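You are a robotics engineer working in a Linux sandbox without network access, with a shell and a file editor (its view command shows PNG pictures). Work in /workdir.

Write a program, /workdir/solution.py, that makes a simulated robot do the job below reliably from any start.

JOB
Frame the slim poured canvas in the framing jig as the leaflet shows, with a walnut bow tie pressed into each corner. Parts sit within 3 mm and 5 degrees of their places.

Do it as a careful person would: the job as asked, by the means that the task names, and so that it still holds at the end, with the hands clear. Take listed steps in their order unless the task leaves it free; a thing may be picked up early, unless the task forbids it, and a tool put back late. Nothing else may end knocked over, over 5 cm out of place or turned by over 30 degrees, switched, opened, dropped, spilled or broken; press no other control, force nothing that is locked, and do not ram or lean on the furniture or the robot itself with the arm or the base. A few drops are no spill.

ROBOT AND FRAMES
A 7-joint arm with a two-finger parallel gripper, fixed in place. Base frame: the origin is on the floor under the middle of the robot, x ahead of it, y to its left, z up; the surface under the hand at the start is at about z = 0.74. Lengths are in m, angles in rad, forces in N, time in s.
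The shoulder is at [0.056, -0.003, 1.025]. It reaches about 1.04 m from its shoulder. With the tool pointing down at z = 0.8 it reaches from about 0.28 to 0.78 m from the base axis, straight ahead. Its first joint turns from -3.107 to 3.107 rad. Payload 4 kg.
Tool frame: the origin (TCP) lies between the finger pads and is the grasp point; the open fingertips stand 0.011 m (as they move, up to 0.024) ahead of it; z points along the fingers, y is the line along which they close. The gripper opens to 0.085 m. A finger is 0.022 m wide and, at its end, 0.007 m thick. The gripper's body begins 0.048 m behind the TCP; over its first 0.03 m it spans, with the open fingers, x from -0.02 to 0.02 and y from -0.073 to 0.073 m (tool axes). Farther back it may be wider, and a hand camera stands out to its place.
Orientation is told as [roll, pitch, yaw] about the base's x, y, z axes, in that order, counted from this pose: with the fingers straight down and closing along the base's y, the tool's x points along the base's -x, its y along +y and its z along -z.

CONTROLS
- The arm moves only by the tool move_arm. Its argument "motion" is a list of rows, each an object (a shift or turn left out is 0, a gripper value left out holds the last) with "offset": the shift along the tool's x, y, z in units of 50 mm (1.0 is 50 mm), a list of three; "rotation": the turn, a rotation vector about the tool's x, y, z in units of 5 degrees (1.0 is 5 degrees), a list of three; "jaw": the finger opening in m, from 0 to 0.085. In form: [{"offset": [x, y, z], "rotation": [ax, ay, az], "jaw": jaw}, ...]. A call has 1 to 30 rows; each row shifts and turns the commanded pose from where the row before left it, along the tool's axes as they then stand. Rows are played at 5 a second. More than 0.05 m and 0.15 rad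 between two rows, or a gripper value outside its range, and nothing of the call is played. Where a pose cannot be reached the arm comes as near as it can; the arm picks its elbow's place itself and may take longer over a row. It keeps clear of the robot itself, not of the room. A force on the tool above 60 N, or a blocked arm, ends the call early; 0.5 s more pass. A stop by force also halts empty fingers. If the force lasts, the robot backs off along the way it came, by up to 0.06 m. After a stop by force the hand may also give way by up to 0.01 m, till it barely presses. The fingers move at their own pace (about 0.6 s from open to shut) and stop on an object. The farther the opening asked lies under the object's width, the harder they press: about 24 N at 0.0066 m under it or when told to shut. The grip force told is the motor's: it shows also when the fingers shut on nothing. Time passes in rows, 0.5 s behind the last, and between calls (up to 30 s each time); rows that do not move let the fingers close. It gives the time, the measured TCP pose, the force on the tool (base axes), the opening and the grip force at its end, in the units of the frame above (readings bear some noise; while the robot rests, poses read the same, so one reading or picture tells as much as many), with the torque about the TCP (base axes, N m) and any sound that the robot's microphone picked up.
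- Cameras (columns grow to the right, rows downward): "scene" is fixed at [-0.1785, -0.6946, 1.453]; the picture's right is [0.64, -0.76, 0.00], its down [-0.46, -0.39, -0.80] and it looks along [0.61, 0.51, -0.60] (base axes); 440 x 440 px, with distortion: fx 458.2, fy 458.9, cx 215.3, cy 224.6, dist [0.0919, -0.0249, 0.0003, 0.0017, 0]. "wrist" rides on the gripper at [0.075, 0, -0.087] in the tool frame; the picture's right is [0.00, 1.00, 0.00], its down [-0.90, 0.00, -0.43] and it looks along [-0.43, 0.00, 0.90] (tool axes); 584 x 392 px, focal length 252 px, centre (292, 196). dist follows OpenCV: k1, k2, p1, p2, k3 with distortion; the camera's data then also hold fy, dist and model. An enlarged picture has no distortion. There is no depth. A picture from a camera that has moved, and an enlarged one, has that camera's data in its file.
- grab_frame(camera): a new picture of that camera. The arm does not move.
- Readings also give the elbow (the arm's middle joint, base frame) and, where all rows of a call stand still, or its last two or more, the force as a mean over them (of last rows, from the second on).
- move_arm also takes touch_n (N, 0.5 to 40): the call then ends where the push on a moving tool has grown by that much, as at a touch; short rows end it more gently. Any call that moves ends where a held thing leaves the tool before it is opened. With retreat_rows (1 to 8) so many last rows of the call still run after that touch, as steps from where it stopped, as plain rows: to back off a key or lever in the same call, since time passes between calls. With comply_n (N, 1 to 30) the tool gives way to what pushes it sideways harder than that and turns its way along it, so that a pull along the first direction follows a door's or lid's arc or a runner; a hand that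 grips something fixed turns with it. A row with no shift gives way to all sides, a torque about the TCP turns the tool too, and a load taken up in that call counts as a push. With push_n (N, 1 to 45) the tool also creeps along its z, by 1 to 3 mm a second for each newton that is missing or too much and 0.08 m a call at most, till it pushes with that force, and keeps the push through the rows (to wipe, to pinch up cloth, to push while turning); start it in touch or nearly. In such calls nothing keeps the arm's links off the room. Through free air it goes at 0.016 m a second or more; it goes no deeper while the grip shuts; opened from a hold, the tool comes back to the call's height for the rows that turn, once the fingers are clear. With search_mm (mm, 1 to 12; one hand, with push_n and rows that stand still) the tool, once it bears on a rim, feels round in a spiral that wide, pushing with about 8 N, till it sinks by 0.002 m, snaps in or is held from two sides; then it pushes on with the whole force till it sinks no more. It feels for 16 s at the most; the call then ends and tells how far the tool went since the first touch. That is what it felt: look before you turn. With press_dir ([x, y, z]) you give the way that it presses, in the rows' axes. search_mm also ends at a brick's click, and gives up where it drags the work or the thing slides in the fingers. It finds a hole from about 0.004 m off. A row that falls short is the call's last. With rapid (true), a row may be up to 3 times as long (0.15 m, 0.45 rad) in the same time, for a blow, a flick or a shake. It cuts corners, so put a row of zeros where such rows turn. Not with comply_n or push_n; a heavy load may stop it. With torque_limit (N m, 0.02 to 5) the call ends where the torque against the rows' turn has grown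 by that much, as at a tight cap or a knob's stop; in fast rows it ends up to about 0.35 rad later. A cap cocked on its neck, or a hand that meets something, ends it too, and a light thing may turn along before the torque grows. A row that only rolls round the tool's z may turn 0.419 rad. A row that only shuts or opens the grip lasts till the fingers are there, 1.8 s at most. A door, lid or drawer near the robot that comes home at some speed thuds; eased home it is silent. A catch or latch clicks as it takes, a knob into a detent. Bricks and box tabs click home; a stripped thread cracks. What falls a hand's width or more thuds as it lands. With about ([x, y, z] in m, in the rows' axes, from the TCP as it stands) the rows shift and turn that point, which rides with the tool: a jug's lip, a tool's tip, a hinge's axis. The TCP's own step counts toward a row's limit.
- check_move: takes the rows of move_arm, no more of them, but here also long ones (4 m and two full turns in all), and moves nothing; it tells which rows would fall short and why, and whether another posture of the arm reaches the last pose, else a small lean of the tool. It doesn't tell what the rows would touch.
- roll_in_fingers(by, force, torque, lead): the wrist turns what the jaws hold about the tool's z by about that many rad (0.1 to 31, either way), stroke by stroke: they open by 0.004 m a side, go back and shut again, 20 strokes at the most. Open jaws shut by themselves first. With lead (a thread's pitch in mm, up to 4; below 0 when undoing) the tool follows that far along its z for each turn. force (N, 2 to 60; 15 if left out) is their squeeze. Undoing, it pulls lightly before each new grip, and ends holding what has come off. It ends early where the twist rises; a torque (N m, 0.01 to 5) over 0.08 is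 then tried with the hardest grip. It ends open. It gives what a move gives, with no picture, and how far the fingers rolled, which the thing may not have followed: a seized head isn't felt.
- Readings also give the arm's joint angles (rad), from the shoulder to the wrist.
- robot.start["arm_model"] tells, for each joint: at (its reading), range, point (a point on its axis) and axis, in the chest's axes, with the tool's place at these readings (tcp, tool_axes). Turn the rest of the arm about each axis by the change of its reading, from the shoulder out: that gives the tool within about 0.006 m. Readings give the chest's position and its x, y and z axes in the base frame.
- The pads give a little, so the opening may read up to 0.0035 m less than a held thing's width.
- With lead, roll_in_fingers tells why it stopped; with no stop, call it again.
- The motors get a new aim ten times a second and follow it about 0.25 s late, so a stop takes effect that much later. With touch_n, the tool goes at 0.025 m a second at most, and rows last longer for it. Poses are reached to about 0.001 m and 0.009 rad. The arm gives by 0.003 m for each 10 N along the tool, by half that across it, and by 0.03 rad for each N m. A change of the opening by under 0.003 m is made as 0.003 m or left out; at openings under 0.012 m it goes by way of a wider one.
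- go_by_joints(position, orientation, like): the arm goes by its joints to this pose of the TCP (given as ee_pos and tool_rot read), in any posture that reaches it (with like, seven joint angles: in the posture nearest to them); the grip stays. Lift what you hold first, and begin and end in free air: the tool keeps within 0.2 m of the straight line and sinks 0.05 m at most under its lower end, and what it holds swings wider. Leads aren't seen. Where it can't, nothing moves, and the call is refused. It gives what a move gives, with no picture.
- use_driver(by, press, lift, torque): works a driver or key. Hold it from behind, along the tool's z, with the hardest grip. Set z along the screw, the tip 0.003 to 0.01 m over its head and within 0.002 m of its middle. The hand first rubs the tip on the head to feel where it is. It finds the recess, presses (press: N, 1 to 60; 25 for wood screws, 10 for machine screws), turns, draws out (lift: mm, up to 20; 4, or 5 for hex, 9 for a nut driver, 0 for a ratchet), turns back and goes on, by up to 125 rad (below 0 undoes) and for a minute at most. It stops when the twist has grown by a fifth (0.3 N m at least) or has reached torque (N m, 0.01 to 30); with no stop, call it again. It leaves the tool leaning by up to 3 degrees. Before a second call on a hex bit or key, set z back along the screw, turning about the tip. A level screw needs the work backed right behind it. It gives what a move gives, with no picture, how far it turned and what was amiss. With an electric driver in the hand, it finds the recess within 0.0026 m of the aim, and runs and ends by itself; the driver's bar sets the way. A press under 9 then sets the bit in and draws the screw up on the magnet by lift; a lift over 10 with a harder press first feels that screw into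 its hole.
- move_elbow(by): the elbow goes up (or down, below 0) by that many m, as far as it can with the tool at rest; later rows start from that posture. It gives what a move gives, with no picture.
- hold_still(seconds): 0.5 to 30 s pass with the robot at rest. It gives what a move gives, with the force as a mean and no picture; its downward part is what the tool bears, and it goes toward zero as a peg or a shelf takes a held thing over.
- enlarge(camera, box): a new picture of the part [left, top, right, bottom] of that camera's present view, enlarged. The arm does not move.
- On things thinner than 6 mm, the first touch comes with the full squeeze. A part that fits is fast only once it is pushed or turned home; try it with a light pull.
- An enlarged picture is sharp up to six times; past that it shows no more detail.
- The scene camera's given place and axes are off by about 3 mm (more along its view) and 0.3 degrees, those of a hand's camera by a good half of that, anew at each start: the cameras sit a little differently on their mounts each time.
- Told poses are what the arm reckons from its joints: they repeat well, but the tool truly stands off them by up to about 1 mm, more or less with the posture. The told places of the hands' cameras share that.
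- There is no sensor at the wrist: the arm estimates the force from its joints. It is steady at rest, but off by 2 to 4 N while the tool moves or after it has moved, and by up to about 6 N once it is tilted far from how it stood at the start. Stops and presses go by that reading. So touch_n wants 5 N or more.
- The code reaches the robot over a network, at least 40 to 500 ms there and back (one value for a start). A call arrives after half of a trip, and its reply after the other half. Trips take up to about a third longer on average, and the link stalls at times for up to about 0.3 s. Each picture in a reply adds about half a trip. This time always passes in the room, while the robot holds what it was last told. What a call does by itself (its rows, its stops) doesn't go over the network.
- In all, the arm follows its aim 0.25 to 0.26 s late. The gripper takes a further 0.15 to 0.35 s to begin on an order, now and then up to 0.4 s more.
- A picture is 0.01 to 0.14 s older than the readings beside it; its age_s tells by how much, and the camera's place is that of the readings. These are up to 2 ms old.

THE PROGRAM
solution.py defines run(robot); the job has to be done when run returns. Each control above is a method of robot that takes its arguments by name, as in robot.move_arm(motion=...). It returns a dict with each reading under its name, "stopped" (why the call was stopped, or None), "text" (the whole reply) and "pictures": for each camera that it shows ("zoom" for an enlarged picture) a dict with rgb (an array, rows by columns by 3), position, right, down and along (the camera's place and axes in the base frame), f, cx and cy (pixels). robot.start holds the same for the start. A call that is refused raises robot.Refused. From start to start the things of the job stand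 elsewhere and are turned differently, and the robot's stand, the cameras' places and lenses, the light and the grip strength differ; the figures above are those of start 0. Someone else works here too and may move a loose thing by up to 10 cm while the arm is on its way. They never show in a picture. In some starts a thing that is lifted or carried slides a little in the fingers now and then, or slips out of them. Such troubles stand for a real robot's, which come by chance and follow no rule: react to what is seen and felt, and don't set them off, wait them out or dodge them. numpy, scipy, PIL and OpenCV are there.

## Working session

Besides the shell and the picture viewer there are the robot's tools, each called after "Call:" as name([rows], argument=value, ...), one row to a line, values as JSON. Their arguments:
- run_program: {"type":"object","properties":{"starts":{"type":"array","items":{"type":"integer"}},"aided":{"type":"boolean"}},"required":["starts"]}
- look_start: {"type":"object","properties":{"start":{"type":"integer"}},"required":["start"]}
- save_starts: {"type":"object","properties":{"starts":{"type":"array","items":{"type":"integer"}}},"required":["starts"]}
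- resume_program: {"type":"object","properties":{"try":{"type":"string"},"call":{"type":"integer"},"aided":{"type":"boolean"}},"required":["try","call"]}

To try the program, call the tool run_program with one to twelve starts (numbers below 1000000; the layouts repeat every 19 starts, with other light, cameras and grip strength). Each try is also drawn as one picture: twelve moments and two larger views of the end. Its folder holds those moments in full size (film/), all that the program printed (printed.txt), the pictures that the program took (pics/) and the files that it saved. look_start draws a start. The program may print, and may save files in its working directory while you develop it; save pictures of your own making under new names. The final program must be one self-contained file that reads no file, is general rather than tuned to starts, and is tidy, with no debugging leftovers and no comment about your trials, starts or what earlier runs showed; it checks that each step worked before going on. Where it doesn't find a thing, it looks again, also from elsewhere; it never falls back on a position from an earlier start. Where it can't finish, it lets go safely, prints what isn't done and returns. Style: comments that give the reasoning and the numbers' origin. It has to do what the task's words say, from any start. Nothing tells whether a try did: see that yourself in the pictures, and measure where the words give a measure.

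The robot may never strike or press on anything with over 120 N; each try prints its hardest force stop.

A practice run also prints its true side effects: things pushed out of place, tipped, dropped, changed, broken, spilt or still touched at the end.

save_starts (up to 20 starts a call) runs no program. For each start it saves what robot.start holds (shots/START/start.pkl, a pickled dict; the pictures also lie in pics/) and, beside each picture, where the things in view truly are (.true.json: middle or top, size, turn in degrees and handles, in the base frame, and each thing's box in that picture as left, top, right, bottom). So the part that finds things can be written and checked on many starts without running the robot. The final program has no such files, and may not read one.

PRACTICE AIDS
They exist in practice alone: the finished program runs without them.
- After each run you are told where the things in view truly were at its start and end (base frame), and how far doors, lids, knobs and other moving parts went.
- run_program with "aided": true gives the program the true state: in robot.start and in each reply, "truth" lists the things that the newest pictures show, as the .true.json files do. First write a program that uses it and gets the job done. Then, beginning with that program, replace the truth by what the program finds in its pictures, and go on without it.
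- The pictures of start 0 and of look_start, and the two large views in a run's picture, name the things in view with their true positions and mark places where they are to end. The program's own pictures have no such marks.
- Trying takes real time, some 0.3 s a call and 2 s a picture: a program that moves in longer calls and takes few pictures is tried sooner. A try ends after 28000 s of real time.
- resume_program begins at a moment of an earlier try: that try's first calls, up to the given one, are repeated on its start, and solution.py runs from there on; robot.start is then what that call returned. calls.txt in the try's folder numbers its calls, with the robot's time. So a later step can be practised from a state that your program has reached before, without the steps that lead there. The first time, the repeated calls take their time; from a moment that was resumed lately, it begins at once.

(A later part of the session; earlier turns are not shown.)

```bash
cd /workdir && cat src/1_shapes.py src/3_arm.py
```

```text
"""Frame the slim poured canvas in the framing jig.

The leaflet's order is: two long bars, two short bars, four bow ties, the canvas.
Every part is found with the wrist camera by fitting its edges, and is measured again
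in the fingers, in the same picture as its place, because the fits (0.4 mm for a bar,
0.2 mm for a tie) are finer than the arm's and the camera's told poses.
"""
import functools
import itertools
from dataclasses import dataclass

import cv2
import numpy as np
from numpy.linalg import inv, norm
from scipy import ndimage
from scipy.spatial import ConvexHull, cKDTree
from scipy.spatial.transform import Rotation

MM = 0.001
DEG = np.pi / 180
TABLE_Z = 0.74
# From the robot's arm model: where its first two axes meet, and the lengths of its links.
SHOULDER = np.array([0.06, 0.0, 1.0247])
UPPER_ARM, FOREARM, WRIST_TO_TCP = 0.4208, 0.3145, 0.3095
GRASP_REACH = 0.96      # from the shoulder's axis, with the hand leaning out by 46 degrees


# ---------------------------------------------------------------------------------------
# Poses (4 x 4 matrices)
# ---------------------------------------------------------------------------------------

def rigid(position=(0, 0, 0), turn=(0, 0, 0)):
    """The pose with this position and rotation vector."""
    pose = np.eye(4)
    pose[:3, :3] = Rotation.from_rotvec(turn).as_matrix()
    pose[:3, 3] = position
    return pose


def level(x=0.0, y=0.0, z=0.0, yaw=0.0):
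    return rigid((x, y, z), (0, 0, yaw))


def lifted(pose, by):
    return level(z=by) @ pose


def turn_between(a, b):
    """The rotation vector from one unit vector to another that is less than 90 degrees off."""
    axis = np.cross(a, b)
    return axis / np.sinc(np.arcsin(min(norm(axis), 1)) / np.pi)


def place(pose, points):
    return np.asarray(points) @ pose[:3, :3].T + pose[:3, 3]


def difference(pose, other):
    """Shift and rotation vector that lead from pose to other, in the axes of pose."""
    step = inv(pose) @ other
    return np.r_[step[:3, 3], Rotation.from_matrix(step[:3, :3]).as_rotvec()]


def yaw_of(pose):
    return np.arctan2(pose[1, 0], pose[0, 0])


def wrap(angle, period=2 * np.pi):
    return (angle + period / 2) % period - period / 2


# ---------------------------------------------------------------------------------------
# Shapes. Outer sizes are those of the kit; the details were measured by fitting these
# same models to enlarged pictures from several sides. All are given in mm.
# ---------------------------------------------------------------------------------------

class Shape:
    """Sharp edges to be seen, and convex lumps that hide edges and take up room."""

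    def __init__(self, edges, lumps):
        self.edges = np.array(edges, float).reshape(-1, 2, 3) * MM
        self.lumps = [np.array(lump, float) * MM for lump in lumps]
        self.faces = [np.unique(ConvexHull(lump).equations.round(7), axis=0)
                      for lump in self.lumps]
        self.corners = np.vstack(self.lumps)


def raised(outline, z):
    return [(x, y, z) for x, y in outline]


def loop(points):
    return list(zip(points, points[1:] + points[:1]))


def prism(outline, low, high):
    return raised(outline, low) + raised(outline, high)


def rectangle(half_x, half_y, x=0.0, y=0.0):
    return [(x + i * half_x, y + j * half_y) for i, j in ((1, 1), (-1, 1), (-1, -1), (1, -1))]


BAR_WIDTH, BAR_HEIGHT, LEDGE_HEIGHT = 32, 18, 6
POCKET_DEPTH = 12
# Half a pocket's rim, as (into the bar, along the mitre).
POCKET_RIM = [(0, -3.4), (10.3, -6.28), (10.3, 6.28), (0, 3.4)]
TIE_LENGTH, TIE_WIDTH, TIE_HEIGHT = 20, 12, 14
CANVAS_LENGTH, CANVAS_WIDTH, CANVAS_HEIGHT = 160, 54, 20
BOARD_HEIGHT, STOP_HEIGHT = 12, 9
# The pockets' middles in the finished frame (230 x 124 mm), half a bar's width inside it.
CORNER_X, CORNER_Y = 99, 46


def bar_shape(pocket_x):
    """Origin under the middle of the top; x along the bar, y toward its ledge."""
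    def end(side):
        mitre = np.array([-side, 1]) / np.sqrt(2)
        inward = np.array([-side, -1]) / np.sqrt(2)
        middle = np.array([side * (pocket_x - 0.2), 0])
        pocket = [middle + deep * inward + along * mitre for deep, along in POCKET_RIM]
        tip, wall, ledge = (middle + np.array([-side, 1]) * y for y in (-16, 16, 28))
        return [tuple(point) for point in (tip, *pocket, wall, ledge)]

    a, b = end(1), end(-1)
    top, floor = BAR_HEIGHT, BAR_HEIGHT - POCKET_DEPTH
    foot = [a[0], a[6], b[6], b[0]]
    edges = loop(raised(a[:6] + b[5::-1], top)) + loop(raised(foot, 0))
    edges += loop(raised([a[5], a[6], b[6], b[5]], LEDGE_HEIGHT))
    lumps = [prism(foot, 0, floor), prism([a[5], a[6], b[6], b[5]], 0, LEDGE_HEIGHT)]
    lumps += [prism([a[i], a[j], b[j], b[i]], 0, top) for i, j in ((0, 2), (2, 3), (3, 5))]
    for e in (a, b):
        edges += [prism([e[0]], 0, top), prism([e[5]], LEDGE_HEIGHT, top)]
        lumps += [prism(e[:3], 0, top), prism(e[3:6], 0, top)]
    return Shape(edges, lumps)


def pocket_shape():
    """One bar's half of a pocket, in the frame of the tie that sits in it."""
    return Shape(loop(raised(POCKET_RIM, POCKET_DEPTH))[:3], [prism(POCKET_RIM, 0, POCKET_DEPTH)])


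def tie_shape():
    """Origin under the middle, x along it. The foot's chamfer, which leads it into the pocket,
    is twice the size of the top's."""
    def ring(inset, z):
        x, end, neck = TIE_LENGTH / 2 - inset, TIE_WIDTH / 2 - inset, 3.2 - inset
        return raised([(x, end), (0, neck), (-x, end), (-x, -end), (0, -neck), (x, -end)], z)

    rings = [ring(1, 0), ring(0, 1.6), ring(0, TIE_HEIGHT - 0.8), ring(0.5, TIE_HEIGHT)]
    points = np.vstack(rings)
    edges = sum(map(loop, rings), []) + list(zip(rings[1], rings[2]))
    return Shape(edges, [points[points[:, 0] >= 0], points[points[:, 0] <= 0]])


def canvas_shape():
    """Origin under the middle, x toward the red end. Its edges are rounded off over a height
    of 1 and the paint runs on round them, so only the outline below the rounding shows."""
    rings = [raised(rectangle(CANVAS_LENGTH / 2 - inset, CANVAS_WIDTH / 2 - inset), z)
             for inset, z in ((2, 0), (0, 1), (0, CANVAS_HEIGHT - 1), (2, CANVAS_HEIGHT))]
    return Shape(loop(rings[1]) + loop(rings[2]) + list(zip(rings[1], rings[2])), [sum(rings, [])])


def jig_shape():
    """Origin in the middle of the board's top, x along it: a centre plate and eight stops."""
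    edges = loop(raised(rectangle(144.55, 84.55), 0))
    lumps = [prism(rectangle(145, 85), -BOARD_HEIGHT, 0)]
    blocks = [(0, 0, 70.5, 17.55, 5, 2, 3)]
    for i, j in itertools.product((1, -1), repeat=2):
        blocks += [(93 * i, 68.4 * j, 17, 6, STOP_HEIGHT, 2.5, 4),
                   (121.4 * i, 44 * j, 6, 13, STOP_HEIGHT, 2.5, 4)]
    for x, y, half_x, half_y, height, bevel, bevel_height in blocks:
        outline = rectangle(half_x, half_y, x, y)
        rings = [raised(outline, 0), raised(outline, height - bevel_height),
                 raised(rectangle(half_x - bevel, half_y - bevel, x, y), height)]
        edges += sum(map(loop, rings), [])
        lumps.append(sum(rings, []))
    return Shape(edges, lumps)


LEAFLET_LEAN = 28 * DEG
# The card's outline and its three dark drawings, as (leftward, up the card).
LEAFLET_CARD = rectangle(210, 151, 0, 151)
LEAFLET_DRAWINGS = [rectangle(69, 41, -131, 68),
                    [(62, 115), (-50, 81), (-18, 32), (92, 69)],
                    [(173, 233), (102, 210), (122, 179), (193, 203)]]


def on_leaflet(outline):
    return [(up * np.sin(LEAFLET_LEAN), left, up * np.cos(LEAFLET_LEAN)) for left, up in outline]


def leaflet_shape():
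    """Origin in the middle of its foot, x away from the reader; solid down to the table."""
    card = on_leaflet(LEAFLET_CARD)
    edges = sum((loop(on_leaflet(outline)) for outline in [LEAFLET_CARD] + LEAFLET_DRAWINGS), [])
    return Shape(edges, [card + [(x + 20, y, 0) for x, y, _ in card]])


LONG, SHORT, TIE, CANVAS = "long bar", "short bar", "bow tie", "canvas"
JIG, LEAFLET, POCKET = "jig", "leaflet", "pocket"
SHAPES = {LONG: bar_shape(CORNER_X), SHORT: bar_shape(CORNER_Y), TIE: tie_shape(),
          CANVAS: canvas_shape(), JIG: jig_shape(), LEAFLET: leaflet_shape(),
          POCKET: pocket_shape()}
KIT = {LONG: 2, SHORT: 2, TIE: 4, CANVAS: 1}


@dataclass(eq=False)
class Thing:
    kind: str
    pose: np.ndarray

    @property
    def shape(self):
        return SHAPES[self.kind]

    @property
    def corners(self):
        return place(self.pose, self.shape.corners)

    @property
    def middle(self):
        corners = self.shape.corners
        return place(self.pose, (corners.min(0) + corners.max(0)) / 2)

    @property
    def tipped(self):
        """By how many quarter turns it lies off upright."""
        return round(np.arccos(np.clip(self.pose[2, 2], -1, 1)) / (np.pi / 2))

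    def lumps(self):
        return [place(self.pose, lump) for lump in self.shape.lumps]

    def turned(self, turn):
        """The thing turned about its middle by this rotation vector."""
        return Thing(self.kind, rigid(self.middle, turn) @ rigid(-self.middle) @ self.pose)

    def ways_up(self):
        """The thing itself and, of a tie, the same turned over: only its chamfers tell which."""
        return [self, self.turned(np.pi * self.pose[:3, 0])][:1 + (self.kind == TIE)]

    def standing(self, z):
        """The thing shifted up or down until its lowest corner is at this height."""
        return Thing(self.kind, lifted(self.pose, z - self.corners[:, 2].min()))

    def misfit(self, pose):
        """How far its corners are from where they would be at this pose, at the most."""
        return norm(self.corners - place(pose, self.shape.corners), axis=1).max()

    def overlaps(self, others):
        """Whether it would lie inside other things, so that it can't truly be there."""
        middles = [lump.mean(0) for lump in self.lumps()]
        inside = [(place(inv(other.pose), middles) @ faces[:, :3].T + faces[:, 3]).max(1) < 0
                  for other in others for faces in other.shape.faces]
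        return np.any(inside, axis=0).mean() > 0.3


def stances(kind):
    """The ways in which a part comes to rest. A tie may fall on its side or on its end."""
    turns = [(0, 0, 0), (np.pi / 2, 0, 0), (0, np.pi / 2, 0)][:3 if kind == TIE else 1]
    return [Thing(kind, np.eye(4)).turned(turn) for turn in turns]


@functools.lru_cache(maxsize=None)
def skin(shape):
    """Points all over a shape, closer together than a finger is thick (or, on the leaflet,
    than the margin that is kept from it)."""
    spacing = (8 if shape is SHAPES[LEAFLET] else 2.5) * MM
    points = []
    for lump in shape.lumps:
        for a, b, c in lump[ConvexHull(lump).simplices]:
            n = int(1.5 * max(norm(b - a), norm(c - a), norm(c - b)) / spacing) + 1
            i, j = np.triu_indices(n + 1)
            points.append(a + np.outer(i, b - a) / n + np.outer(n - j, c - a) / n)
    points = np.vstack(points)
    return points[np.unique(np.round(points / spacing), axis=0, return_index=True)[1]]


def surfaces(things):
    return np.vstack([place(thing.pose, skin(thing.shape)) for thing in things])


def rested(thing, others):
    """The thing, which stands about level, lowered on to the table and the others: it tilts
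    on to the plane over them that is lowest under its middle."""
    corners, middle = thing.corners, thing.middle
    rim = ConvexHull(corners[:, :2]).equations
    points = surfaces(others)
    points = points[(points[:, :2] @ rim[:, :2].T + rim[:, 2]).max(1) < -1 * MM]
    ground = raised(corners[:, :2], TABLE_Z) + [(*middle[:2], 0)]
    planes = ConvexHull(np.vstack([points, ground])).equations
    planes = planes[planes[:, 2] > 0.5]
    heights = -(planes[:, :2] @ middle[:2] + planes[:, 3]) / planes[:, 2]
    normal, offset = planes[heights.argmin(), :3], planes[heights.argmin(), 3]
    # A body rests on the face that looks down most nearly; here that is along one of its axes.
    axes = np.vstack([thing.pose[:3, :3].T, -thing.pose[:3, :3].T])
    thing = thing.turned(turn_between(axes[axes[:, 2].argmax()], normal))
    return Thing(thing.kind, lifted(thing.pose, -(thing.corners @ normal + offset).min() / normal[2]))


def tip_ahead(opening):
    """How far the fingertips stand ahead of the TCP: they swing on links of 57 mm, from
    24 mm (shut) to 11 mm (open), as felt against the table."""
    link = 57.15 * MM
    return 24.4 * MM - link + np.sqrt(link ** 2 - (opening / 2 - 5.7 * MM) ** 2)


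def finger_lumps(opening):
    """Pads, their backings and the links, in the tool frame."""
    y, tip = opening / MM / 2, tip_ahead(opening) / MM
    one_side = [
        [(11, y, tip), (11, y + 7.5, tip), (11, y, tip - 38), (11, y + 7.5, tip - 38)],
        [(8, y + 7, tip - 4), (8, y + 13, tip - 4), (9, y + 7, tip - 40), (9, y + 22, tip - 40)],
        [(20, y, tip - 38), (20, y + 30, tip - 40), (20, 58 + 0.36 * y, -52),
         (20, 58 + 0.36 * y, -90), (20, 4, -72), (20, 4, -90)]]
    return [np.array([(i * a, side * b, c) for a, b, c in lump for i in (1, -1)]) * MM
            for lump in one_side for side in (1, -1)]


PALM = np.array(prism(rectangle(20, 30), -90, -48)) * MM
# Behind the palm: the wrist, the camera, a box opposite to it and the arm's own camera head.
WRIST_LUMPS = [np.array(lump) * MM for lump in (
    prism([(47 * np.cos(a), 47 * np.sin(a)) for a in np.arange(12) * 30 * DEG], -350, -72),
    prism(rectangle(36, 18, 66), -125, -78),
    prism(rectangle(16, 22, -48), -130, -78),
    prism(rectangle(22, 47, 52), -175, -132))]




# ---------------------------------------------------------------------------------------
# The arm
# ---------------------------------------------------------------------------------------

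DOWN = rigid(turn=(0, np.pi, 0))    # the tool at orientation [0, 0, 0]
OPEN, SHUT = 0.085, 0.0


class Surprise(Exception):
    """Things are not as believed: the hand has to come clear and look again."""


def wrist_twist(pose):
    """The last joint's angle at this pose with the elbow up, or None if it is out of reach."""
    reach = pose[:3, 3] - WRIST_TO_TCP * pose[:3, 2] - SHOULDER
    distance = norm(reach)
    if not 0.255 < distance < UPPER_ARM + FOREARM - 0.008:
        return None
    elbow_axis = np.array([-reach[1], reach[0], 0]) / norm(reach[:2])
    sag = np.arccos((distance ** 2 + FOREARM ** 2 - UPPER_ARM ** 2) / (2 * distance * FOREARM))
    forearm = (np.cos(sag) * reach + np.sin(sag) * np.cross(elbow_axis, reach)) / distance
    wrist_axis = np.cross(forearm, pose[:3, 2])
    # The wrist bends by 2.04 rad at most, and spins about when it comes near to straight.
    if not 0.25 < np.arccos(forearm @ pose[:3, 2]) < 2.0 or wrist_axis @ elbow_axis < 0:
        return None
    return np.arctan2(wrist_axis @ pose[:3, 0], wrist_axis @ -pose[:3, 1])


def reachable(pose):
    """The last joint ends at 3.05 rad; 0.2 rad are left for the elbow's own choice."""
    twist = wrist_twist(pose)
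    return twist is not None and abs(twist) < 2.85


def to_polar(pose):
    """Radius, azimuth, height, yaw, and the tool's lean in the axes turned by that yaw."""
    x, y = pose[:2, 3] - SHOULDER[:2]
    lean = turn_between((0, 0, -1), pose[:3, 2])
    yaw = yaw_of(rigid(turn=-lean) @ pose @ DOWN)
    return np.r_[np.hypot(x, y), np.arctan2(y, x), pose[2, 3], yaw,
                 place(level(yaw=-yaw), lean)[:2]]


def from_polar(radius, azimuth, z, yaw, lean_x=0.0, lean_y=0.0):
    x, y = SHOULDER[:2] + radius * np.array([np.cos(azimuth), np.sin(azimuth)])
    return level(x, y, z, yaw) @ rigid(turn=(lean_x, lean_y, 0)) @ DOWN


def route(start, goal, twist=None):
    """Poses a row apart that swing round the shoulder from start to goal, or None.

    The hand turns the way that keeps the last joint off its ends; twist is that joint's
    reading at the start, if the arm stands there.
    """
    first, last = to_polar(start), to_polar(goal)
    if twist is None:
        twist = wrist_twist(start)
    if twist is None or wrist_twist(goal) is None:
        return None
    # For an upright tool the joint's angle is the yaw less the azimuth, but for half a turn.
    turn = wrist_twist(goal) - twist + last[1] - first[1]
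    last[3] = first[3] + turn + wrap(last[3] - first[3] - turn)
    change = last - first
    length = norm([change[0], change[1] * max(first[0], last[0]), change[2]])
    count = int(max(length / 0.035, norm(change[3:]) / 0.13)) + 1
    poses = [from_polar(*(first + change * (i + 1) / count)) for i in range(count)]
    return poses if all(wrist_twist(pose) is not None for pose in poses) else None


def route_through(poses, twist=None):
    legs = [route(start, goal, twist if start is poses[0] else None)
            for start, goal in zip(poses, poses[1:])]
    return None if None in legs else sum(legs, [])


class Arm:
    """Turns poses into rows. Rows go on from the commanded pose, so that is kept as aim."""

    def __init__(self, robot):
        self.robot = robot
        self.jaw = OPEN
        self.load = 0.0     # the width of what the fingers should be holding
        self.read(robot.start)
        self.aim = self.pose

    def read(self, reply):
        turn = Rotation.from_euler("xyz", reply["tool_rot"]).as_rotvec()
        self.pose = rigid(reply["ee_pos"], turn) @ DOWN
        self.opening = reply["grip_width"]
        self.swing, *_, self.twist = reply["joint angles"]
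        self.force = np.array(reply["force"])
        return reply

    def play(self, poses, jaw=None, **options):
        """Go through these poses. Tells why the arm stopped short, if it did."""
        self.jaw = self.jaw if jaw is None else jaw
        for first in range(0, len(poses), 30):
            path = [self.aim] + poses[first:first + 30]
            steps = [difference(a, b) for a, b in zip(path, path[1:])]
            rows = [{"offset": (step[:3] / 0.05).tolist(), "jaw": float(self.jaw),
                     "rotation": (step[3:] / (5 * DEG)).tolist()} for step in steps]
            reply = self.read(self.robot.move_arm(motion=rows, **options))
            self.aim = path[-1]
            if reply["stopped"]:
                # The commanded pose now lies on the way, as far along as the tool got.
                way = [a @ rigid(share * step[:3], share * step[3:])
                       for a, step in zip(path, steps) for share in np.linspace(0, 1, 100)]
                self.aim = min(way, key=lambda pose: norm(pose[:3, 3] - self.pose[:3, 3]))
                if "now the measured one" in reply["stopped"]:
                    self.aim = self.pose
            # The pads give by 3.5 mm at the most.
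            if self.opening < self.load - 3.5 * MM:
                self.load = 0.0
                raise Surprise("a part has slipped from the fingers")
            if reply["stopped"]:
                return reply["stopped"]
        return None

    def way_through(self, *goals):
        poses = route_through([self.aim, *goals], self.twist)
        if poses is None:
            raise Surprise("a pose is out of reach")
        return poses

    def follow(self, poses, jaw=None, **options):
        """Go through free air. The last row stands still, for the arm to settle."""
        why = self.play(poses + poses[-1:], jaw, **options)
        # The joints stick and slip by 0.5 mm; a greater lag means that the aim was lost track of.
        lag = difference(self.aim, self.pose)
        if norm(lag[:3]) > 1.8 * MM or norm(lag[3:]) > 0.02:
            self.aim = self.pose
        if why or norm(lag[:3]) > 6 * MM or norm(lag[3:]) > 0.05:
            raise Surprise(f"the arm stopped: {why or 'it fell short'}")

    def go(self, *goals, jaw=None):
        self.follow(self.way_through(*goals), jaw)

    def square_shoulder(self):
        """The arm can hold a pose with its first joint turned about and its second bent back,
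        but that joint then ends right ahead. Change to the usual posture, in free air."""
        azimuth = to_polar(self.aim)[1]
        if abs(self.swing - azimuth) > np.pi / 2:
            turn = Rotation.from_matrix((self.aim @ DOWN)[:3, :3]).as_euler("xyz")
            usual = [float(azimuth), 0.4, 0.0, 1.3, 0.0, 1.45, float(wrist_twist(self.aim))]
            self.read(self.robot.go_by_joints(position=self.aim[:3, 3].tolist(),
                                              orientation=turn.tolist(), like=usual))
            self.aim = self.pose

    def settle(self, goal):
        """Come down to the goal, again and again until the hand stands within 0.3 mm of it."""
        lags = [np.zeros(2)]
        for attempt in range(4):
            aim = level(*-np.mean(lags[attempt > 0:], axis=0)) @ goal
            self.go(lifted(aim, 2 * MM), aim)
            if norm(self.pose[:2, 3] - goal[:2, 3]) < 0.3 * MM:
                return
            lags.append(self.pose[:2, 3] - self.aim[:2, 3])

    def feel(self, *goals, newtons=6):
        """Go slowly through these poses, until something is touched. 6 N is the lightest
        touch that stands out from the error of the force reading."""
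        return self.play(self.way_through(*goals), touch_n=newtons)

    def set_jaw(self, jaw):
        self.play([self.aim], jaw)
```

```bash
cd /workdir && cat src/2_vision.py
```

```text
# ---------------------------------------------------------------------------------------
# Pictures
# ---------------------------------------------------------------------------------------

def paint_over(canvas, points, value=1):
    """Fill the convex hull of these (column, row) points."""
    hull = cv2.convexHull(np.round(np.clip(points, -3e4, 3e4) * 8).astype(np.int32))
    cv2.fillConvexPoly(canvas, hull, value, shift=3)


def grown(mask, cells):
    size = 2 * int(round(cells)) + 1
    return cv2.dilate(mask, cv2.getStructuringElement(cv2.MORPH_ELLIPSE, (size, size)))


def told_pose(shot):
    pose = rigid(shot["position"])
    axes = np.column_stack([shot["right"], shot["down"], shot["along"]])
    pose[:3, :3] = Rotation.from_matrix(axes).as_matrix()
    return pose


@dataclass
class Camera:
    mount: np.ndarray   # its told pose in the tool frame
    error: np.ndarray   # its true pose in its told frame
    grey: np.ndarray    # the bare table's colour, which stands for light and colour cast


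class Picture:
    def __init__(self, shot, camera, opening):
        self.rgb = shot["rgb"].astype(np.float32)
        self.size = np.array(self.rgb.shape[1::-1])
        self.focal = shot["f"]
        self.centre = np.array([shot["cx"], shot["cy"]]) - 0.5
        self.told, self.camera = told_pose(shot), camera
        self.tool = self.told @ inv(camera.mount)
        hand = np.zeros(self.rgb.shape[:2], np.uint8)
        for lump in finger_lumps(opening) + [PALM]:
            paint_over(hand, self.pixels(place(self.tool, lump)))
        # The links are drawn roughly: keep 0.012 rad (1.5 mm at the fingers) away from them.
        self.clear = 1 - grown(hand, 0.012 * self.focal)
        self.known_colours = None

    @property
    def pose(self):
        return self.told @ self.camera.error

    def project(self, seen):
        """Pixels of points in the camera's frame."""
        return self.centre + self.focal * seen[..., :2] / np.maximum(seen[..., 2:], 1e-4)

    def pixels(self, points):
        return self.project(place(inv(self.pose), points))

    def shows(self, pixels, border=0):
        inside = ((pixels >= border) & (pixels <= self.size - 1 - border)).all(-1)
        column, row = np.clip(pixels, 0, self.size - 1).astype(int).T
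        return inside & (self.clear[row, column] > 0)

    def colour(self, name):
        """Where the picture has this material. The limits are on log ratios against the
        table: pine reads red 0.2 and yellow 0.35, walnut 0.28 and 0.17 and is dark."""
        if self.known_colours is None:
            rgb = cv2.GaussianBlur(self.rgb, (0, 0), 0.7)
            logs = np.log((rgb + 4) / (self.camera.grey + 4))
            red, yellow = logs[..., 0] - logs[..., 1], logs[..., 1] - logs[..., 2]
            light = logs.mean(2)
            table = (abs(red) < 0.09) & (abs(yellow) < 0.12) & (abs(light + 0.1) < 0.45)
            # In bright light pine's red is clipped, and then its green too.
            pine = (((red > 0.09) | (rgb[..., 0] > 240)) & (red < 0.45) & (yellow > red)
                    & (yellow > np.where(rgb[..., 1] > 245, 0.09, 0.18)))
            self.known_colours = {
                "other": ~table, "pine": pine, "paint": (red > 0.03) & ~table & ~pine,
                "walnut": ((red > 0.11) & (red < 0.55) & (yellow > -0.03) & (yellow < red)
                           & (light < -0.2)),
                "red": (red > 0.6) & (yellow > -0.2) & (light > -0.4),
                "blue": (red < -0.2) & (yellow < -0.15)}
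        return self.known_colours[name]

    def warp(self, image, origin, step_u, step_v, size):
        """The image as it falls on the plane origin + column * step_u + row * step_v."""
        to_camera = inv(self.pose)
        plane = np.column_stack([to_camera[:3, :3] @ step_u, to_camera[:3, :3] @ step_v,
                                 place(to_camera, origin)])
        lens = np.array([[self.focal, 0, self.centre[0]], [0, self.focal, self.centre[1]],
                         [0, 0, 1]])
        out = cv2.warpPerspective(image.astype(np.float32), lens @ plane, size,
                                  flags=cv2.INTER_LINEAR | cv2.WARP_INVERSE_MAP)
        depth = (plane[2, 0] * np.arange(size[0]) + plane[2, 2]
                 + plane[2, 1] * np.arange(size[1])[:, None])
        return out * (depth > 0)

    def outline(self, things):
        mask = np.zeros_like(self.clear)
        for thing in things:
            for lump in thing.lumps():
                seen = place(inv(self.pose), lump)
                if seen[:, 2].max() > 0.02:
                    seen[:, 2] = np.maximum(seen[:, 2], 0.02)
                    paint_over(mask, self.project(seen))
        return mask


class Plan:
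    """A grid over the table: columns along x, rows along y."""

    def __init__(self, low, high, cell):
        self.low, self.cell = np.array(low, float), cell
        self.size = tuple(int(n) for n in np.ceil((np.array(high) - low) / cell))

    def empty(self, dtype=np.float32):
        return np.zeros(self.size[::-1], dtype)

    def cells(self, points):
        return (np.asarray(points)[..., :2] - self.low) / self.cell

    def point(self, column, row):
        return self.low + self.cell * np.array([column, row])

    def read(self, grid, points):
        index = np.clip(np.rint(self.cells(points)).astype(int), 0, np.array(self.size) - 1)
        return grid[index[..., 1], index[..., 0]]

    def warp(self, picture, image, z):
        return picture.warp(image, np.r_[self.low, z], (self.cell, 0, 0), (0, self.cell, 0),
                            self.size)

    def mosaic(self, pictures, colour, low, high, known=()):
        """The share of the pictures that show this colour both at the low and at the high
        level, known things aside: so a thing between these levels leaves just its footprint."""
        votes, voters = self.empty(), self.empty()
        for picture in pictures:
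            mask = picture.colour(colour) * picture.clear * (1 - picture.outline(known))
            votes += self.warp(picture, mask, low) * self.warp(picture, mask, high)
            voters += (self.warp(picture, picture.clear, low)
                       * self.warp(picture, picture.clear, high))
        return votes / np.maximum(voters, 1)


# ---------------------------------------------------------------------------------------
# Fitting a shape's edges to pictures
# ---------------------------------------------------------------------------------------

def hidden(points, eye, things):
    """Which points have one of the things between them and the eye."""
    covered = np.zeros(len(points), bool)
    for thing in things:
        start = place(inv(thing.pose), points)
        ray = place(inv(thing.pose), eye) - start
        for faces in thing.shape.faces:
            # A skin of 0.05 mm keeps a lump from hiding its own edges.
            outside, rate = start @ faces[:, :3].T + faces[:, 3] + 0.05 * MM, ray @ faces[:, :3].T
            crossing = -outside / np.where(rate == 0, 1e-12, rate)
            enter = np.where(rate < 0, crossing, 0).max(1)
            covered |= np.maximum(enter, 0) < np.where(rate >= 0, crossing, 1).min(1)
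    return covered


def edge_samples(picture, thing, others):
    """Points along the visible edges: in the thing's frame, as pixels, the direction of
    their edge in the picture, and whether no other edge runs within 3 pixels."""
    edges = thing.shape.edges
    ends = picture.pixels(place(thing.pose, edges))
    lengths = norm(ends[:, 1] - ends[:, 0], axis=1)
    counts = np.minimum(lengths / 4, 150).astype(int)
    edge = np.repeat(np.arange(len(edges)), counts)
    share = np.concatenate([np.arange(1, n + 1) / (n + 1) for n in counts])
    points = edges[edge, 0] + share[:, None] * (edges[edge, 1] - edges[edge, 0])
    world = place(thing.pose, points)
    pixels = picture.pixels(world)
    keep = picture.shows(pixels, border=5)
    keep[keep] = ~hidden(world[keep], picture.pose[:3, 3], [thing, *others])
    edge, points, pixels = edge[keep], points[keep], pixels[keep]
    along = (ends[edge, 1] - ends[edge, 0]) / lengths[edge, None]
    i, j = cKDTree(pixels).query_pairs(4.5, output_type="ndarray").T
    gap = pixels[i] - pixels[j]
    gap = abs(gap[:, 0] * along[i, 1] - gap[:, 1] * along[i, 0])
    crowded = (edge[i] != edge[j]) & (gap > 0.6) & (gap < 3)
    alone = np.ones(len(points), bool)
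    alone[i[crowded]] = alone[j[crowded]] = False
    return points, pixels, along, alone


def edge_offsets(picture, pixels, along, reach):
    """How far the likeliest edge within reach lies across each sample (NaN: there is none)."""
    across = along[:, ::-1] * (1, -1)
    steps = np.arange(-reach - 4, reach + 4.1, 0.5)
    grid = (pixels[:, None, None] + steps[:, None, None] * across[:, None, None]
            + np.arange(-3, 4)[:, None] * along[:, None, None]).astype(np.float32)
    grid = grid.reshape(len(pixels), -1, 2)
    strips = cv2.remap(picture.rgb, grid, None, cv2.INTER_LINEAR, borderMode=cv2.BORDER_REPLICATE)
    profiles = strips.reshape(len(pixels), len(steps), -1, 3).mean(2)
    slope = 2 * norm(ndimage.gaussian_filter1d(profiles, 1.5, axis=1, order=1), axis=2)
    # The flat parts of the profiles tell how steep the grain alone is.
    least = max(2.0, 3 * np.percentile(slope, 25))
    before, here, after = slope[:, :-2], slope[:, 1:-1], slope[:, 2:]
    steps = steps[1:-1]
    peak = (here > before) & (here >= after) & (here > least) & (abs(steps) <= reach)
    merit = peak * np.minimum(here, 6 * least) * np.exp(-(steps / reach) ** 2)
    best = np.arange(len(pixels)), merit.argmax(1)
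    bend = np.minimum(before[best] - 2 * here[best] + after[best], -1e-6)
    offsets = steps[best[1]] + 0.25 * (before[best] - after[best]) / bend
    return np.where(peak[best], offsets, np.nan), across


def edge_equations(picture, thing, others, reach):
    """Offsets (pixels), their weights, and how they change with a small shift and turn of the
    thing (in its own axes) and of the camera."""
    points, pixels, along, alone = edge_samples(picture, thing, others)
    if len(points) == 0:
        return np.zeros(0), np.zeros(0), np.zeros((0, 12))
    offsets, across = edge_offsets(picture, pixels, along, reach)
    to_camera = inv(picture.pose) @ thing.pose
    seen = place(to_camera, points)
    pull = np.c_[across, -(across * seen[:, :2]).sum(1) / seen[:, 2]] * picture.focal / seen[:, 2:]
    own = pull @ to_camera[:3, :3]
    change = np.c_[own, np.cross(points, own), -pull, -np.cross(seen, pull)]
    return offsets, np.where(alone, 1.0, 0.1), change


@dataclass
class Fit:
    pose: np.ndarray
    support: float   # the share of the visible edges that the pictures bear out
    seen: int        # the number of samples on visible edges


def spread(x=0.0, y=0.0, z=0.0, roll=0.0, pitch=0.0, yaw=0.0):
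    """How far a pose may be off along and about the base's axes, in mm and degrees."""
    return np.maximum(np.r_[np.array([x, y, z]) * MM, np.array([roll, pitch, yaw]) * DEG], 1e-6)


def fit_edges(thing, pictures, doubt, others=(), reach=6, axes=np.eye(4), camera_doubt=None):
    """Move the thing until its edges lie on those in the pictures.

    doubt is the spread of its pose along and about these axes; reach is how many pixels
    its edges may be off. With camera_doubt the camera's mounting error is fitted too.
    """
    camera = pictures[0].camera
    thing = Thing(thing.kind, thing.pose.copy())
    first, first_error = thing.pose.copy(), camera.error.copy()
    turn = np.kron(np.eye(2), axes[:3, :3].T @ first[:3, :3])
    prior = np.zeros((12, 12))
    prior[:6, :6] = turn.T @ np.diag(doubt ** -2.0) @ turn
    prior[6:, 6:] = np.diag((spread() if camera_doubt is None else camera_doubt) ** -2.0)
    for within in [r for r in (24, 16, 11, 8, 6, 4, 3) if r <= reach] + [3, 2, 2]:
        offsets, weights, change = (np.concatenate(part) for part in zip(
            *(edge_equations(picture, thing, others, within) for picture in pictures)))
        found = ~np.isnan(offsets)
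        if found.sum() < 12:
            return Fit(first, 0.0, len(offsets))
        gone = np.r_[difference(first, thing.pose), difference(first_error, camera.error)]
        step = np.zeros(12)
        for _ in range(6):
            left = offsets[found] - change[found] @ step
            weighted = change[found].T * weights[found] / (1 + (4 * left / within) ** 2)
            step = np.linalg.solve(weighted @ change[found] + prior,
                                   weighted @ offsets[found] - prior @ gone)
        thing.pose = thing.pose @ rigid(step[:3], step[3:6])
        if camera_doubt is not None:
            camera.error = camera.error @ rigid(step[6:9], step[9:])
    # Where two edges run side by side, only one of them may show.
    borne_out = abs(offsets[found] - change[found] @ step) < np.where(weights[found] < 1, 2.4, 1.2)
    return Fit(thing.pose, weights[found][borne_out].sum() / weights.sum(), len(offsets))


def locate(thing, picture, doubt, others=(), axes=np.eye(4)):
    """Like fit_edges, where the edges may be too far off to be told from their neighbours:
    poses all over the doubt are tried first, for the one whose edges lie on steep slopes."""
    points, pixels, along, _ = edge_samples(picture, thing, others)
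    if len(points) < 12:
        return Fit(thing.pose, 0.0, len(points))
    some = slice(None, None, len(points) // 200 + 1)
    arms, across = points[some] @ thing.pose[:3, :3].T, along[some, ::-1] * (1, -1)

    def projected(steps):
        turns = Rotation.from_rotvec(steps[:, 3:] @ axes[:3, :3].T).as_matrix()
        shifts = thing.pose[:3, 3] + steps[:, :3] @ axes[:3, :3].T
        return picture.pixels(arms @ turns.transpose(0, 2, 1) + shifts[:, None])

    # A grid out to twice the doubt, with steps that move the edges by a few pixels.
    spans = np.sqrt((((projected(np.diag(2 * doubt)) - pixels[some]) * across).sum(2) ** 2).mean(1))
    stride = 2.0
    while np.prod(2 * (spans // stride) + 1) > 8000:
        stride *= 1.2
    grid = np.array(list(itertools.product(
        *(np.arange(-n, n + 1) * 2 / max(n, 1) for n in spans // stride))))
    there = projected(grid * doubt)
    column, row = np.clip(np.rint(there), 0, picture.size - 1).astype(int).transpose(2, 0, 1)
    slope_x, slope_y = (
        ndimage.gaussian_filter(picture.rgb, (stride / 2, stride / 2, 0), order)[row, column]
        for order in ((0, 1, 0), (1, 0, 0)))
    steep = np.sqrt(norm(slope_x * across[:, :1] + slope_y * across[:, 1:], axis=2))
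    shown = picture.shows(there.reshape(-1, 2), border=3).reshape(steep.shape)
    merit = (steep * shown).sum(1) / (shown.sum(1) + 0.3 * len(arms))
    best = grid[(merit * np.exp(-0.01 * (grid ** 2).sum(1))).argmax()] * doubt
    pose = rigid(turn=axes[:3, :3] @ best[3:]) @ thing.pose
    pose[:3, 3] = thing.pose[:3, 3] + axes[:3, :3] @ best[:3]
    return fit_edges(Thing(thing.kind, pose), [picture], doubt, others, 2 * stride, axes)


# ---------------------------------------------------------------------------------------
# Finding things
# ---------------------------------------------------------------------------------------

COLOUR = {LONG: "pine", SHORT: "pine", TIE: "walnut", CANVAS: "paint", JIG: "blue"}
WORKSPACE = (0.1, -0.9), (1.05, 0.8)


def match_outline(plan, belief, thing, yaws, count=1):
    """The best places within reach for the thing's footprint in a map of its colour, as
    (score, pose). The thing stands at the origin and is tried at each yaw. Full inside and
    empty around scores 1."""
    radius = norm(thing.shape.corners, axis=1).max()
    border = max(2.5 * MM, 0.05 * radius)
    half = int((radius + border) / plan.cell) + 2
    best, best_yaw = plan.empty() - 1, plan.empty()
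    for yaw in yaws:
        stencil = np.zeros((2 * half + 1,) * 2, np.uint8)
        # Of the jig only the plate and the stops are blue.
        for lump in Thing(thing.kind, level(yaw=yaw) @ thing.pose).lumps()[thing.kind == JIG:]:
            paint_over(stencil, lump[:, :2] / plan.cell + half)
        rim = grown(stencil, border / plan.cell) - stencil
        score = cv2.filter2D(belief, -1, stencil / stencil.sum() - 0.7 * rim / rim.sum(),
                             borderType=cv2.BORDER_CONSTANT)
        best_yaw[score > best] = yaw
        best = np.maximum(best, score)
    x, y = np.indices(best.shape)[::-1] * plan.cell + (plan.low - SHOULDER[:2])[:, None, None]
    best[np.hypot(x, y) > GRASP_REACH + radius / 2] = -1
    found = []
    for _ in range(count):
        row, column = np.unravel_index(best.argmax(), best.shape)
        pose = level(*plan.point(column, row), 0, best_yaw[row, column]) @ thing.pose
        found.append((float(best[row, column]), pose))
        # No second thing has its middle inside this one.
        taken = np.zeros(best.shape, np.uint8)
        paint_over(taken, plan.cells(place(pose, thing.shape.corners)))
        best[grown(taken, 4 * MM / plan.cell) > 0] = -1
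    return found


def find_jig(pictures):
    plan, z = Plan(*WORKSPACE, 2 * MM), TABLE_Z + BOARD_HEIGHT * MM
    belief = plan.mosaic(pictures, COLOUR[JIG], z + 2 * MM, z + 5 * MM)
    # Its x is taken toward the robot's left, which is the left in the leaflet's drawings.
    (score, pose), = match_outline(plan, belief, Thing(JIG, level(z=z)), np.arange(0, 180, 2) * DEG)
    fit = fit_edges(Thing(JIG, pose), pictures, spread(9, 9, yaw=5), reach=4)
    return Thing(JIG, fit.pose) if score > 0.4 and fit.support > 0.4 else None


def find_leaflet(pictures):
    """Sweep a leaning plane over the table, for the place where the two large drawings in the
    leaflet's lower row fall on it alike in all pictures. In blue light they are dark all over."""
    cell, span, size = 5 * MM, 0.8, (320, 27)
    stencil = np.ones((size[1], 70), np.float32)
    for drawing in LEAFLET_DRAWINGS:
        paint_over(stencil, np.array(drawing) * MM / cell + (42, 0), 0)
    blues = [cv2.GaussianBlur(np.minimum(picture.rgb[..., 2] / picture.camera.grey[2], 0.9),
                              (0, 0), 1.5) * picture.clear for picture in pictures]
    best = (0.6, None)
    for yaw, x in itertools.product(np.arange(-32, 33, 4) * DEG, np.arange(0.5, 1.0, 0.008)):
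        foot = level(x, 0, TABLE_Z, yaw)
        plane = (place(foot, (0, -span, 0)),
                 *(np.array(on_leaflet([(cell, 0), (0, cell)])) @ foot[:3, :3].T), size)
        blue = sum(picture.warp(image, *plane) for picture, image in zip(pictures, blues))
        views = sum(picture.warp(picture.clear, *plane) for picture in pictures)
        mean = ((blue + 0.07) / (views + 0.1)).astype(np.float32)
        scores = cv2.matchTemplate(mean, stencil, cv2.TM_CCOEFF_NORMED)[0]
        if scores.max() > best[0]:
            best = scores.max(), foot @ level(y=(scores.argmax() + 42) * cell - span)
    if best[1] is None:
        return None
    fit = fit_edges(Thing(LEAFLET, best[1]), pictures, spread(10, 10, yaw=4), reach=8)
    return Thing(LEAFLET, fit.pose) if fit.support > 0.3 else None


def colour_share(pictures, colour, points, things=()):
    """The share of the points that have this colour, where the things leave them to be seen."""
    votes = []
    for picture in pictures:
        pixels = picture.pixels(points[~hidden(points, picture.pose[:3, 3], things)])
        column, row = np.rint(pixels[picture.shows(pixels)]).astype(int).T
        votes += list(picture.colour(colour)[row, column])
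    return sum(votes) / max(len(votes), 1)


def red_end_first(canvas, pictures):
    """The canvas's pose, turned about if need be so that its x points to the red end."""
    patch = np.mgrid[45:76:3, -20:21:4, CANVAS_HEIGHT:CANVAS_HEIGHT + 1].reshape(3, -1).T * MM
    return max((canvas.pose, canvas.pose @ level(yaw=np.pi)),
               key=lambda pose: colour_share(pictures, "red", place(pose, patch)))


def shows_tie(pictures, pose):
    """Whether a tie fills the pocket. An empty one shows pine all over; walnut may shine."""
    patch = np.mgrid[-8:9, -2:3, TIE_HEIGHT:TIE_HEIGHT + 1].reshape(3, -1).T * MM
    return colour_share(pictures, "pine", place(pose, patch)) < 0.5


def find_parts(pictures, wanted, known):
    """Parts that lie on the table, in pictures from high up; wanted tells how many of each kind."""
    parts = []
    # Real parts score at least 0.6, 0.8, 0.77 and 0.33; other wood and paint stay below these.
    for kind, least in ((CANVAS, 0.42), (LONG, 0.62), (SHORT, 0.68), (TIE, 0.25)):
        if not wanted[kind]:
            continue
        plan = Plan(*WORKSPACE, (1 if kind == TIE else 2) * MM)
        top = TABLE_Z + SHAPES[kind].corners[:, 2].max()
        belief = plan.mosaic(pictures, COLOUR[kind], TABLE_Z + 2 * MM, top - 2 * MM, known + parts)
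        yaws = np.arange(0, 180, 15) if kind == TIE else np.arange(0, 360, 4)
        rated = []
        for score, pose in match_outline(plan, belief, Thing(kind, level(z=TABLE_Z)),
                                         yaws * DEG, count=wanted[kind] + 5):
            if score > least:
                fit = fit_edges(Thing(kind, pose), pictures, spread(5, 5, yaw=10), known + parts,
                                reach=3 if kind == TIE else 4)
                if fit.support > 0.5:
                    rated.append((score + fit.support, Thing(kind, fit.pose)))
        parts += [thing for _, thing in sorted(rated, key=lambda r: -r[0])[:wanted[kind]]]
    for part in parts:
        if part.kind == CANVAS:
            part.pose = red_end_first(part, pictures)
    return parts


def guess_places(kind, pictures, known, plan):
    """Where a part that has fallen may lie, in any stance, as (score, part), the best first."""
    # The frame hides nothing that lies on it, but pine that is seen against it counts half.
    apart = [thing for thing in known if thing.kind not in (JIG, LONG, SHORT)]
    masks = [apart, [thing for thing in known if thing.kind != JIG]][:1 + (COLOUR[kind] == "pine")]
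    yaws = np.arange(0, 180, 15) if kind == TIE else np.arange(0, 360, 4)
    guesses = []
    for foot in (0, BOARD_HEIGHT, BOARD_HEIGHT + LEDGE_HEIGHT, BOARD_HEIGHT + BAR_HEIGHT):
        z = TABLE_Z + foot * MM
        belief = sum(plan.mosaic(pictures, COLOUR[kind], z + 3 * MM, z + 11 * MM, mask)
                     for mask in masks) / len(masks)
        for stance in stances(kind):
            guesses += [(score, Thing(kind, pose)) for score, pose
                        in match_outline(plan, belief, stance.standing(z), yaws * DEG, count=3)]
    return sorted(guesses, key=lambda guess: -guess[0])


def identify(rough, pictures, known):
    """The part that lies about here, in close pictures from several sides, or None."""
    kind = rough.kind
    radius = 2 * norm(rough.corners - rough.middle, axis=1).max() + 20 * MM
    plan = Plan(rough.middle[:2] - radius, rough.middle[:2] + radius, radius / 80)
    guesses = guess_places(kind, pictures, known, plan)
    fits = []
    for score, guess in guesses[:12 if kind == TIE else 5]:
        if score > max(0.2, guesses[0][0] - 0.3):
            for start in (guess, guess.turned((0, 0, np.pi / 2 if kind == TIE else np.pi))):
                fits += [fit_edges(each, pictures, spread(4, 4, 4, 8, 8, 8), known, reach)
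                         for each, reach in ((start, 6), (rested(start, known), 6),
                                             (rested(start, known), 11))]
    fits.sort(key=lambda fit: -fit.support)
    fits += [fit_edges(other, pictures, spread(2, 2, 2, 4, 4, 4), known)
             for fit in fits[:6] for other in Thing(kind, fit.pose).ways_up()[1:]]
    # Real parts have a support over 0.8, other wood up to 0.73 as a bar and 0.57 as a tie.
    parts = (Thing(kind, fit.pose) for fit in sorted(fits, key=lambda fit: -fit.support)
             if fit.support > (0.77 if COLOUR[kind] == "pine" else 0.65))
    # Gloss, and the light that falls on it from pine, may take half of a part's colour.
    part = next((part for part in parts if not part.overlaps(known) and colour_share(
        pictures, COLOUR[kind], surfaces([part]), [part, *known]) > 0.33), None)
    if part is None:
        return None
    # What lies flat on something has a height that is known better than it is seen.
    flat = rested(part, known)
    if part.misfit(flat.pose) < 2 * MM:
        part.pose = fit_edges(flat, pictures, spread(1, 1, yaw=1), known, reach=4).pose
    if kind == CANVAS:
        part.pose = red_end_first(part, pictures)
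    return part


def find_clutter(pictures, known):
    """Points in other people's things: the room that stands out from the table in all pictures,
    from the table up. So wide things come out too high, and flat paint splashes drop out."""
    plan = Plan(*WORKSPACE, 3 * MM)
    standing, points = True, []
    for z in TABLE_Z + np.arange(0, 81, 10) * MM:
        standing &= plan.mosaic(pictures, "other", z, z, known) > 0.8
        rows, columns = np.nonzero(ndimage.binary_opening(standing, np.ones((3, 3))))
        if z > TABLE_Z + 15 * MM:
            points += [(*plan.point(column, row), z) for row, column in zip(rows, columns)]
    return np.array(points).reshape(-1, 3)
```

```bash
cd /workdir && cat src/4_room.py
```

```text
# ---------------------------------------------------------------------------------------
# Room for the hand, and grips
# ---------------------------------------------------------------------------------------

@functools.lru_cache(maxsize=None)
def hand_shape(opening_mm):
    return Shape([], [lump / MM for lump in finger_lumps(opening_mm * MM) + [PALM] + WRIST_LUMPS])


class Room:
    """What the hand and its load must keep off: the table, things, and loose points."""
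    AMPLE = 25 * MM

    def __init__(self, things, points=np.zeros((0, 3))):
        self.points = np.vstack([surfaces(things), points]) if things else points

    def gap(self, shape, pose, over_table=1.0 * MM):
        """The least distance from the shape to anything, up to AMPLE; below 0 they overlap."""
        corners = place(pose, shape.corners)
        low, high = corners.min(0) - self.AMPLE, corners.max(0) + self.AMPLE
        if corners[:, 2].min() < TABLE_Z + over_table:
            return -self.AMPLE
        near = self.points[self.points[:, 2] > low[2]]
        near = place(inv(pose), near[((near > low) & (near < high)).all(1)])
        gap = self.AMPLE
        for lump, faces in zip(shape.lumps, shape.faces):
            inside = near[((near > lump.min(0) - gap) & (near < lump.max(0) + gap)).all(1)]
            if len(inside):
                gap = min(gap, (inside @ faces[:, :3].T + faces[:, 3]).max(1).min())
        return gap

    def hand_gap(self, tool, *openings):
        return min(self.gap(hand_shape(round(opening / MM)), tool) for opening in openings)


def points_down(tool):
    """Whether the hand leans by no more than 50 degrees; beyond that its wrist meets the table."""
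    return tool[2, 2] < -np.cos(50 * DEG)


def releases(held, width):
    """The ways, but for place and yaw, to set down a part that is held so; upright ones first."""
    turns, leans = [(0, 0, 0)], [0]
    if held.kind == TIE:
        turns += [(90, 0, 0), (-90, 0, 0), (0, 90, 0), (0, -90, 0), (180, 0, 0)]
        # Let go at a lean of 15 degrees or 3 mm over the table, a tie still comes to stand.
        leans += [15, -15]
    for turn, lean in itertools.product(turns, leans):
        pose = rigid(turn=np.array(turn) * DEG) @ rigid(turn=held.pose[1, :3] * lean * DEG)
        pose = Thing(held.kind, pose).standing(TABLE_Z).pose
        tool = pose @ inv(held.pose)
        fall = TABLE_Z + 1.2 * MM - place(tool, hand_shape(round(width / MM)).corners)[:, 2].min()
        if points_down(tool) and fall < 3 * MM:
            yield Thing(held.kind, lifted(pose, max(fall, 0)))


@dataclass(eq=False)
class Grip:
    kind: str
    tool: np.ndarray    # the tool's pose in the part's frame
    width: float
    cost: float         # 0 for the grip that suits the part best
    fine: bool          # upright and shallow enough to set the part into its place

    @property
    def held(self):
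        """The part as it sits in the tool frame."""
        return Thing(self.kind, inv(self.tool))

    def leaves(self):
        """How near to upright this grip can set the part down, in quarter turns."""
        return next((part.tipped for part in releases(self.held, self.width)), np.inf)


def grips(kind):
    """The ways to take a part. The hand may lean about the line on which the fingers close,
    which leaves the pads flat on the part and lets the arm reach farther out."""
    # Rows of (turn of the closing line, width, heights of the fingertips over the part's foot),
    # the best first. A bar is taken above its ledge, or above the jig's board if it lies against
    # that. The canvas and the ties sink into the frame, so they are taken by their tops.
    sides = {LONG: [((0, 0, 0), BAR_WIDTH, (8, 13.5))], SHORT: [((0, 0, 0), BAR_WIDTH, (8, 13.5))],
             CANVAS: [((0, 0, 0), CANVAS_WIDTH, (13.5, 5))],
             TIE: [((0, 0, 90), TIE_LENGTH, (7.5, 2.5)), ((0, 0, 0), TIE_WIDTH, (2.5, 7.5)),
                   ((90, 0, 0), TIE_HEIGHT, (2.5, 7.5))]}[kind]
    # Shifts from the middle. The camera sees up to 95 mm along the tool's x, so a long bar is
    # best taken off its middle. Within the leeway the fingers pass between the jig's stops.
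    best, leeway, shifts = {
        LONG: (25, 45, (25, *range(-75, 76, 15))), SHORT: (0, 11, range(-22, 23, 11)),
        CANVAS: (0, 45, range(-60, 61, 15)), TIE: (0, 0, (-8, -4, 0, 4, 8))}[kind]
    # A tie may have fallen on its side or its end, so it is taken from all round.
    quarters, middle = (range(4), TIE_HEIGHT / 2) if kind == TIE else ((0,), 12)
    leans = np.array([0, 15, -15, 30, -30, 38, -38, 46, -46]) * DEG
    found = []
    for (turn, width, heights), flip, quarter, shift, lean in itertools.product(
            sides, (0, np.pi), quarters, shifts, leans):
        for rank, height in enumerate(heights):
            # The lower corner of the 22 mm wide fingertip comes down to that height.
            back = (height + 11 * abs(np.sin(lean)) - middle) / np.cos(lean)
            if back > 5 and lean:
                continue
            tool = (rigid((0, 0, middle * MM), np.array(turn) * DEG) @ level(yaw=flip)
                    @ rigid(turn=(0, quarter * np.pi / 2, 0))
                    @ rigid((-shift * MM, 0, 0), (0, lean, 0)) @ DOWN
                    @ level(z=-back * MM - tip_ahead(width * MM)))
            fine = (lean == quarter == 0 and width == sides[0][1] and abs(shift - best) <= leeway
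                    and (rank == 0 or kind in (LONG, SHORT)))
            cost = abs(shift - best) / 40 + abs(lean) / (20 * DEG) + (height > 7) * (not fine) / 2
            if kind == TIE and not fine:
                # Pads that reach less than 6 mm over a tie's corners squeeze it out.
                depth = tip_ahead(width * MM) - place(inv(tool), SHAPES[TIE].corners)[:, 2].min()
                if depth < 6 * MM:
                    continue
                cost += max(0, 10 - depth / MM) / 2
            found.append(Grip(kind, tool, width * MM, cost + rank * fine, fine))
    return found


GRIPS = {kind: grips(kind) for kind in KIT}
HOVER = 50 * MM     # a part that is lifted so far passes 18 mm over the frame and its ties
SURVEY_Z = 1.08     # at this height the fingertips pass 6 cm over the leaflet


@dataclass(eq=False)
class Hold:
    """A grip on a part as it lies."""
    part: Thing
    grip: Grip
    skew: float         # the hand's yaw against the part's; the pads then turn the part square
    opening: float      # of the fingers as they come down
    cost: float

    @property
    def tool(self):
        tool = self.part.pose @ self.grip.tool
        tips = rigid(place(tool, (0, 0, tip_ahead(self.grip.width))))
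        return tips @ level(yaw=self.skew) @ inv(tips) @ tool

    def across(self, margin=2 * MM):
        """The opening at which pads that are larger all round by the margin touch the part."""
        if self.part.kind != TIE:
            return self.grip.width / np.cos(self.skew) + 22 * MM * abs(np.tan(self.skew))
        points = np.linspace(*self.part.shape.edges.transpose(1, 0, 2), 13).reshape(-1, 3)
        x, y, z = place(inv(self.tool) @ self.part.pose, points).T
        between = (abs(x) < 11 * MM + margin) & (z < tip_ahead(self.grip.width) + margin)
        return 2 * abs(y[between]).max(initial=0)

    @property
    def sound(self):
        """Whether the pads bear on the part well inside their rims, and not on a mere corner."""
        return self.across(-3.5 * MM) > max(self.across(0), self.grip.width) - 1.8 * MM


def usable(tool):
    """Within reach, also from straight above."""
    return reachable(tool) and reachable(lifted(tool, HOVER))


def holds(part, room, suits=lambda grip: grip.fine, skews=(0,)):
    """The suitable grips on the part for which the hand has reach and room, the best first."""
    choice = [grip for grip in GRIPS[part.kind] if points_down(part.pose @ grip.tool) and suits(grip)]
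    found = []
    for grip, skew in itertools.product(choice, skews):
        hold = Hold(part, grip, skew, 0.0, grip.cost + abs(skew) / (12 * DEG))
        if not usable(tool := hold.tool) or not hold.sound:
            continue
        if skew and room.gap(part.shape, tool @ inv(grip.tool), over_table=-1) < 0:
            continue
        # 7 mm a side take up any error in the part's place; 2 mm do after a close look.
        for spare in (14 * MM, 7 * MM, 4 * MM):
            hold.opening = hold.across() + spare
            gap = room.hand_gap(tool, hold.opening, grip.width)
            if gap > 1.2 * MM and hold.opening < OPEN:
                # On the underside of a leaning hand the camera sees little of the table.
                hold.cost += max(0, 5 - gap / MM) / 2 + (14 - spare / MM) / 8 + max(0, -tool[2, 0])
                found.append(hold)
                break
    return sorted(found, key=lambda hold: hold.cost)


def find_way(start, goal, held, room, *openings, twist=None):
    """Poses from start to goal by the first of some ever wider detours that has room."""
    def gap(pose):
        load = room.gap(held.shape, pose @ held.pose, -1) if held else room.AMPLE
        return min(load, room.hand_gap(pose, *openings))

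    needed = min(12 * MM, gap(start), gap(goal)) - 1 * MM
    for radius, z in ((1, 0), (0.62, 0), (0.5, 0), (1, 0.88), (0.62, 0.88), (0.42, 0.88),
                      (0.5, SURVEY_Z)):
        stops = []
        for pose in (start, goal):
            polar = to_polar(pose)
            if polar[0] > radius or polar[2] < z:
                stops.append(from_polar(min(polar[0], radius), polar[1], max(polar[2], z),
                                        *polar[3:6 if held else 4]))
        poses = route_through([start, *stops, goal], twist)
        if poses and all(gap(pose) > needed for pose in poses):
            return poses
    return None
```

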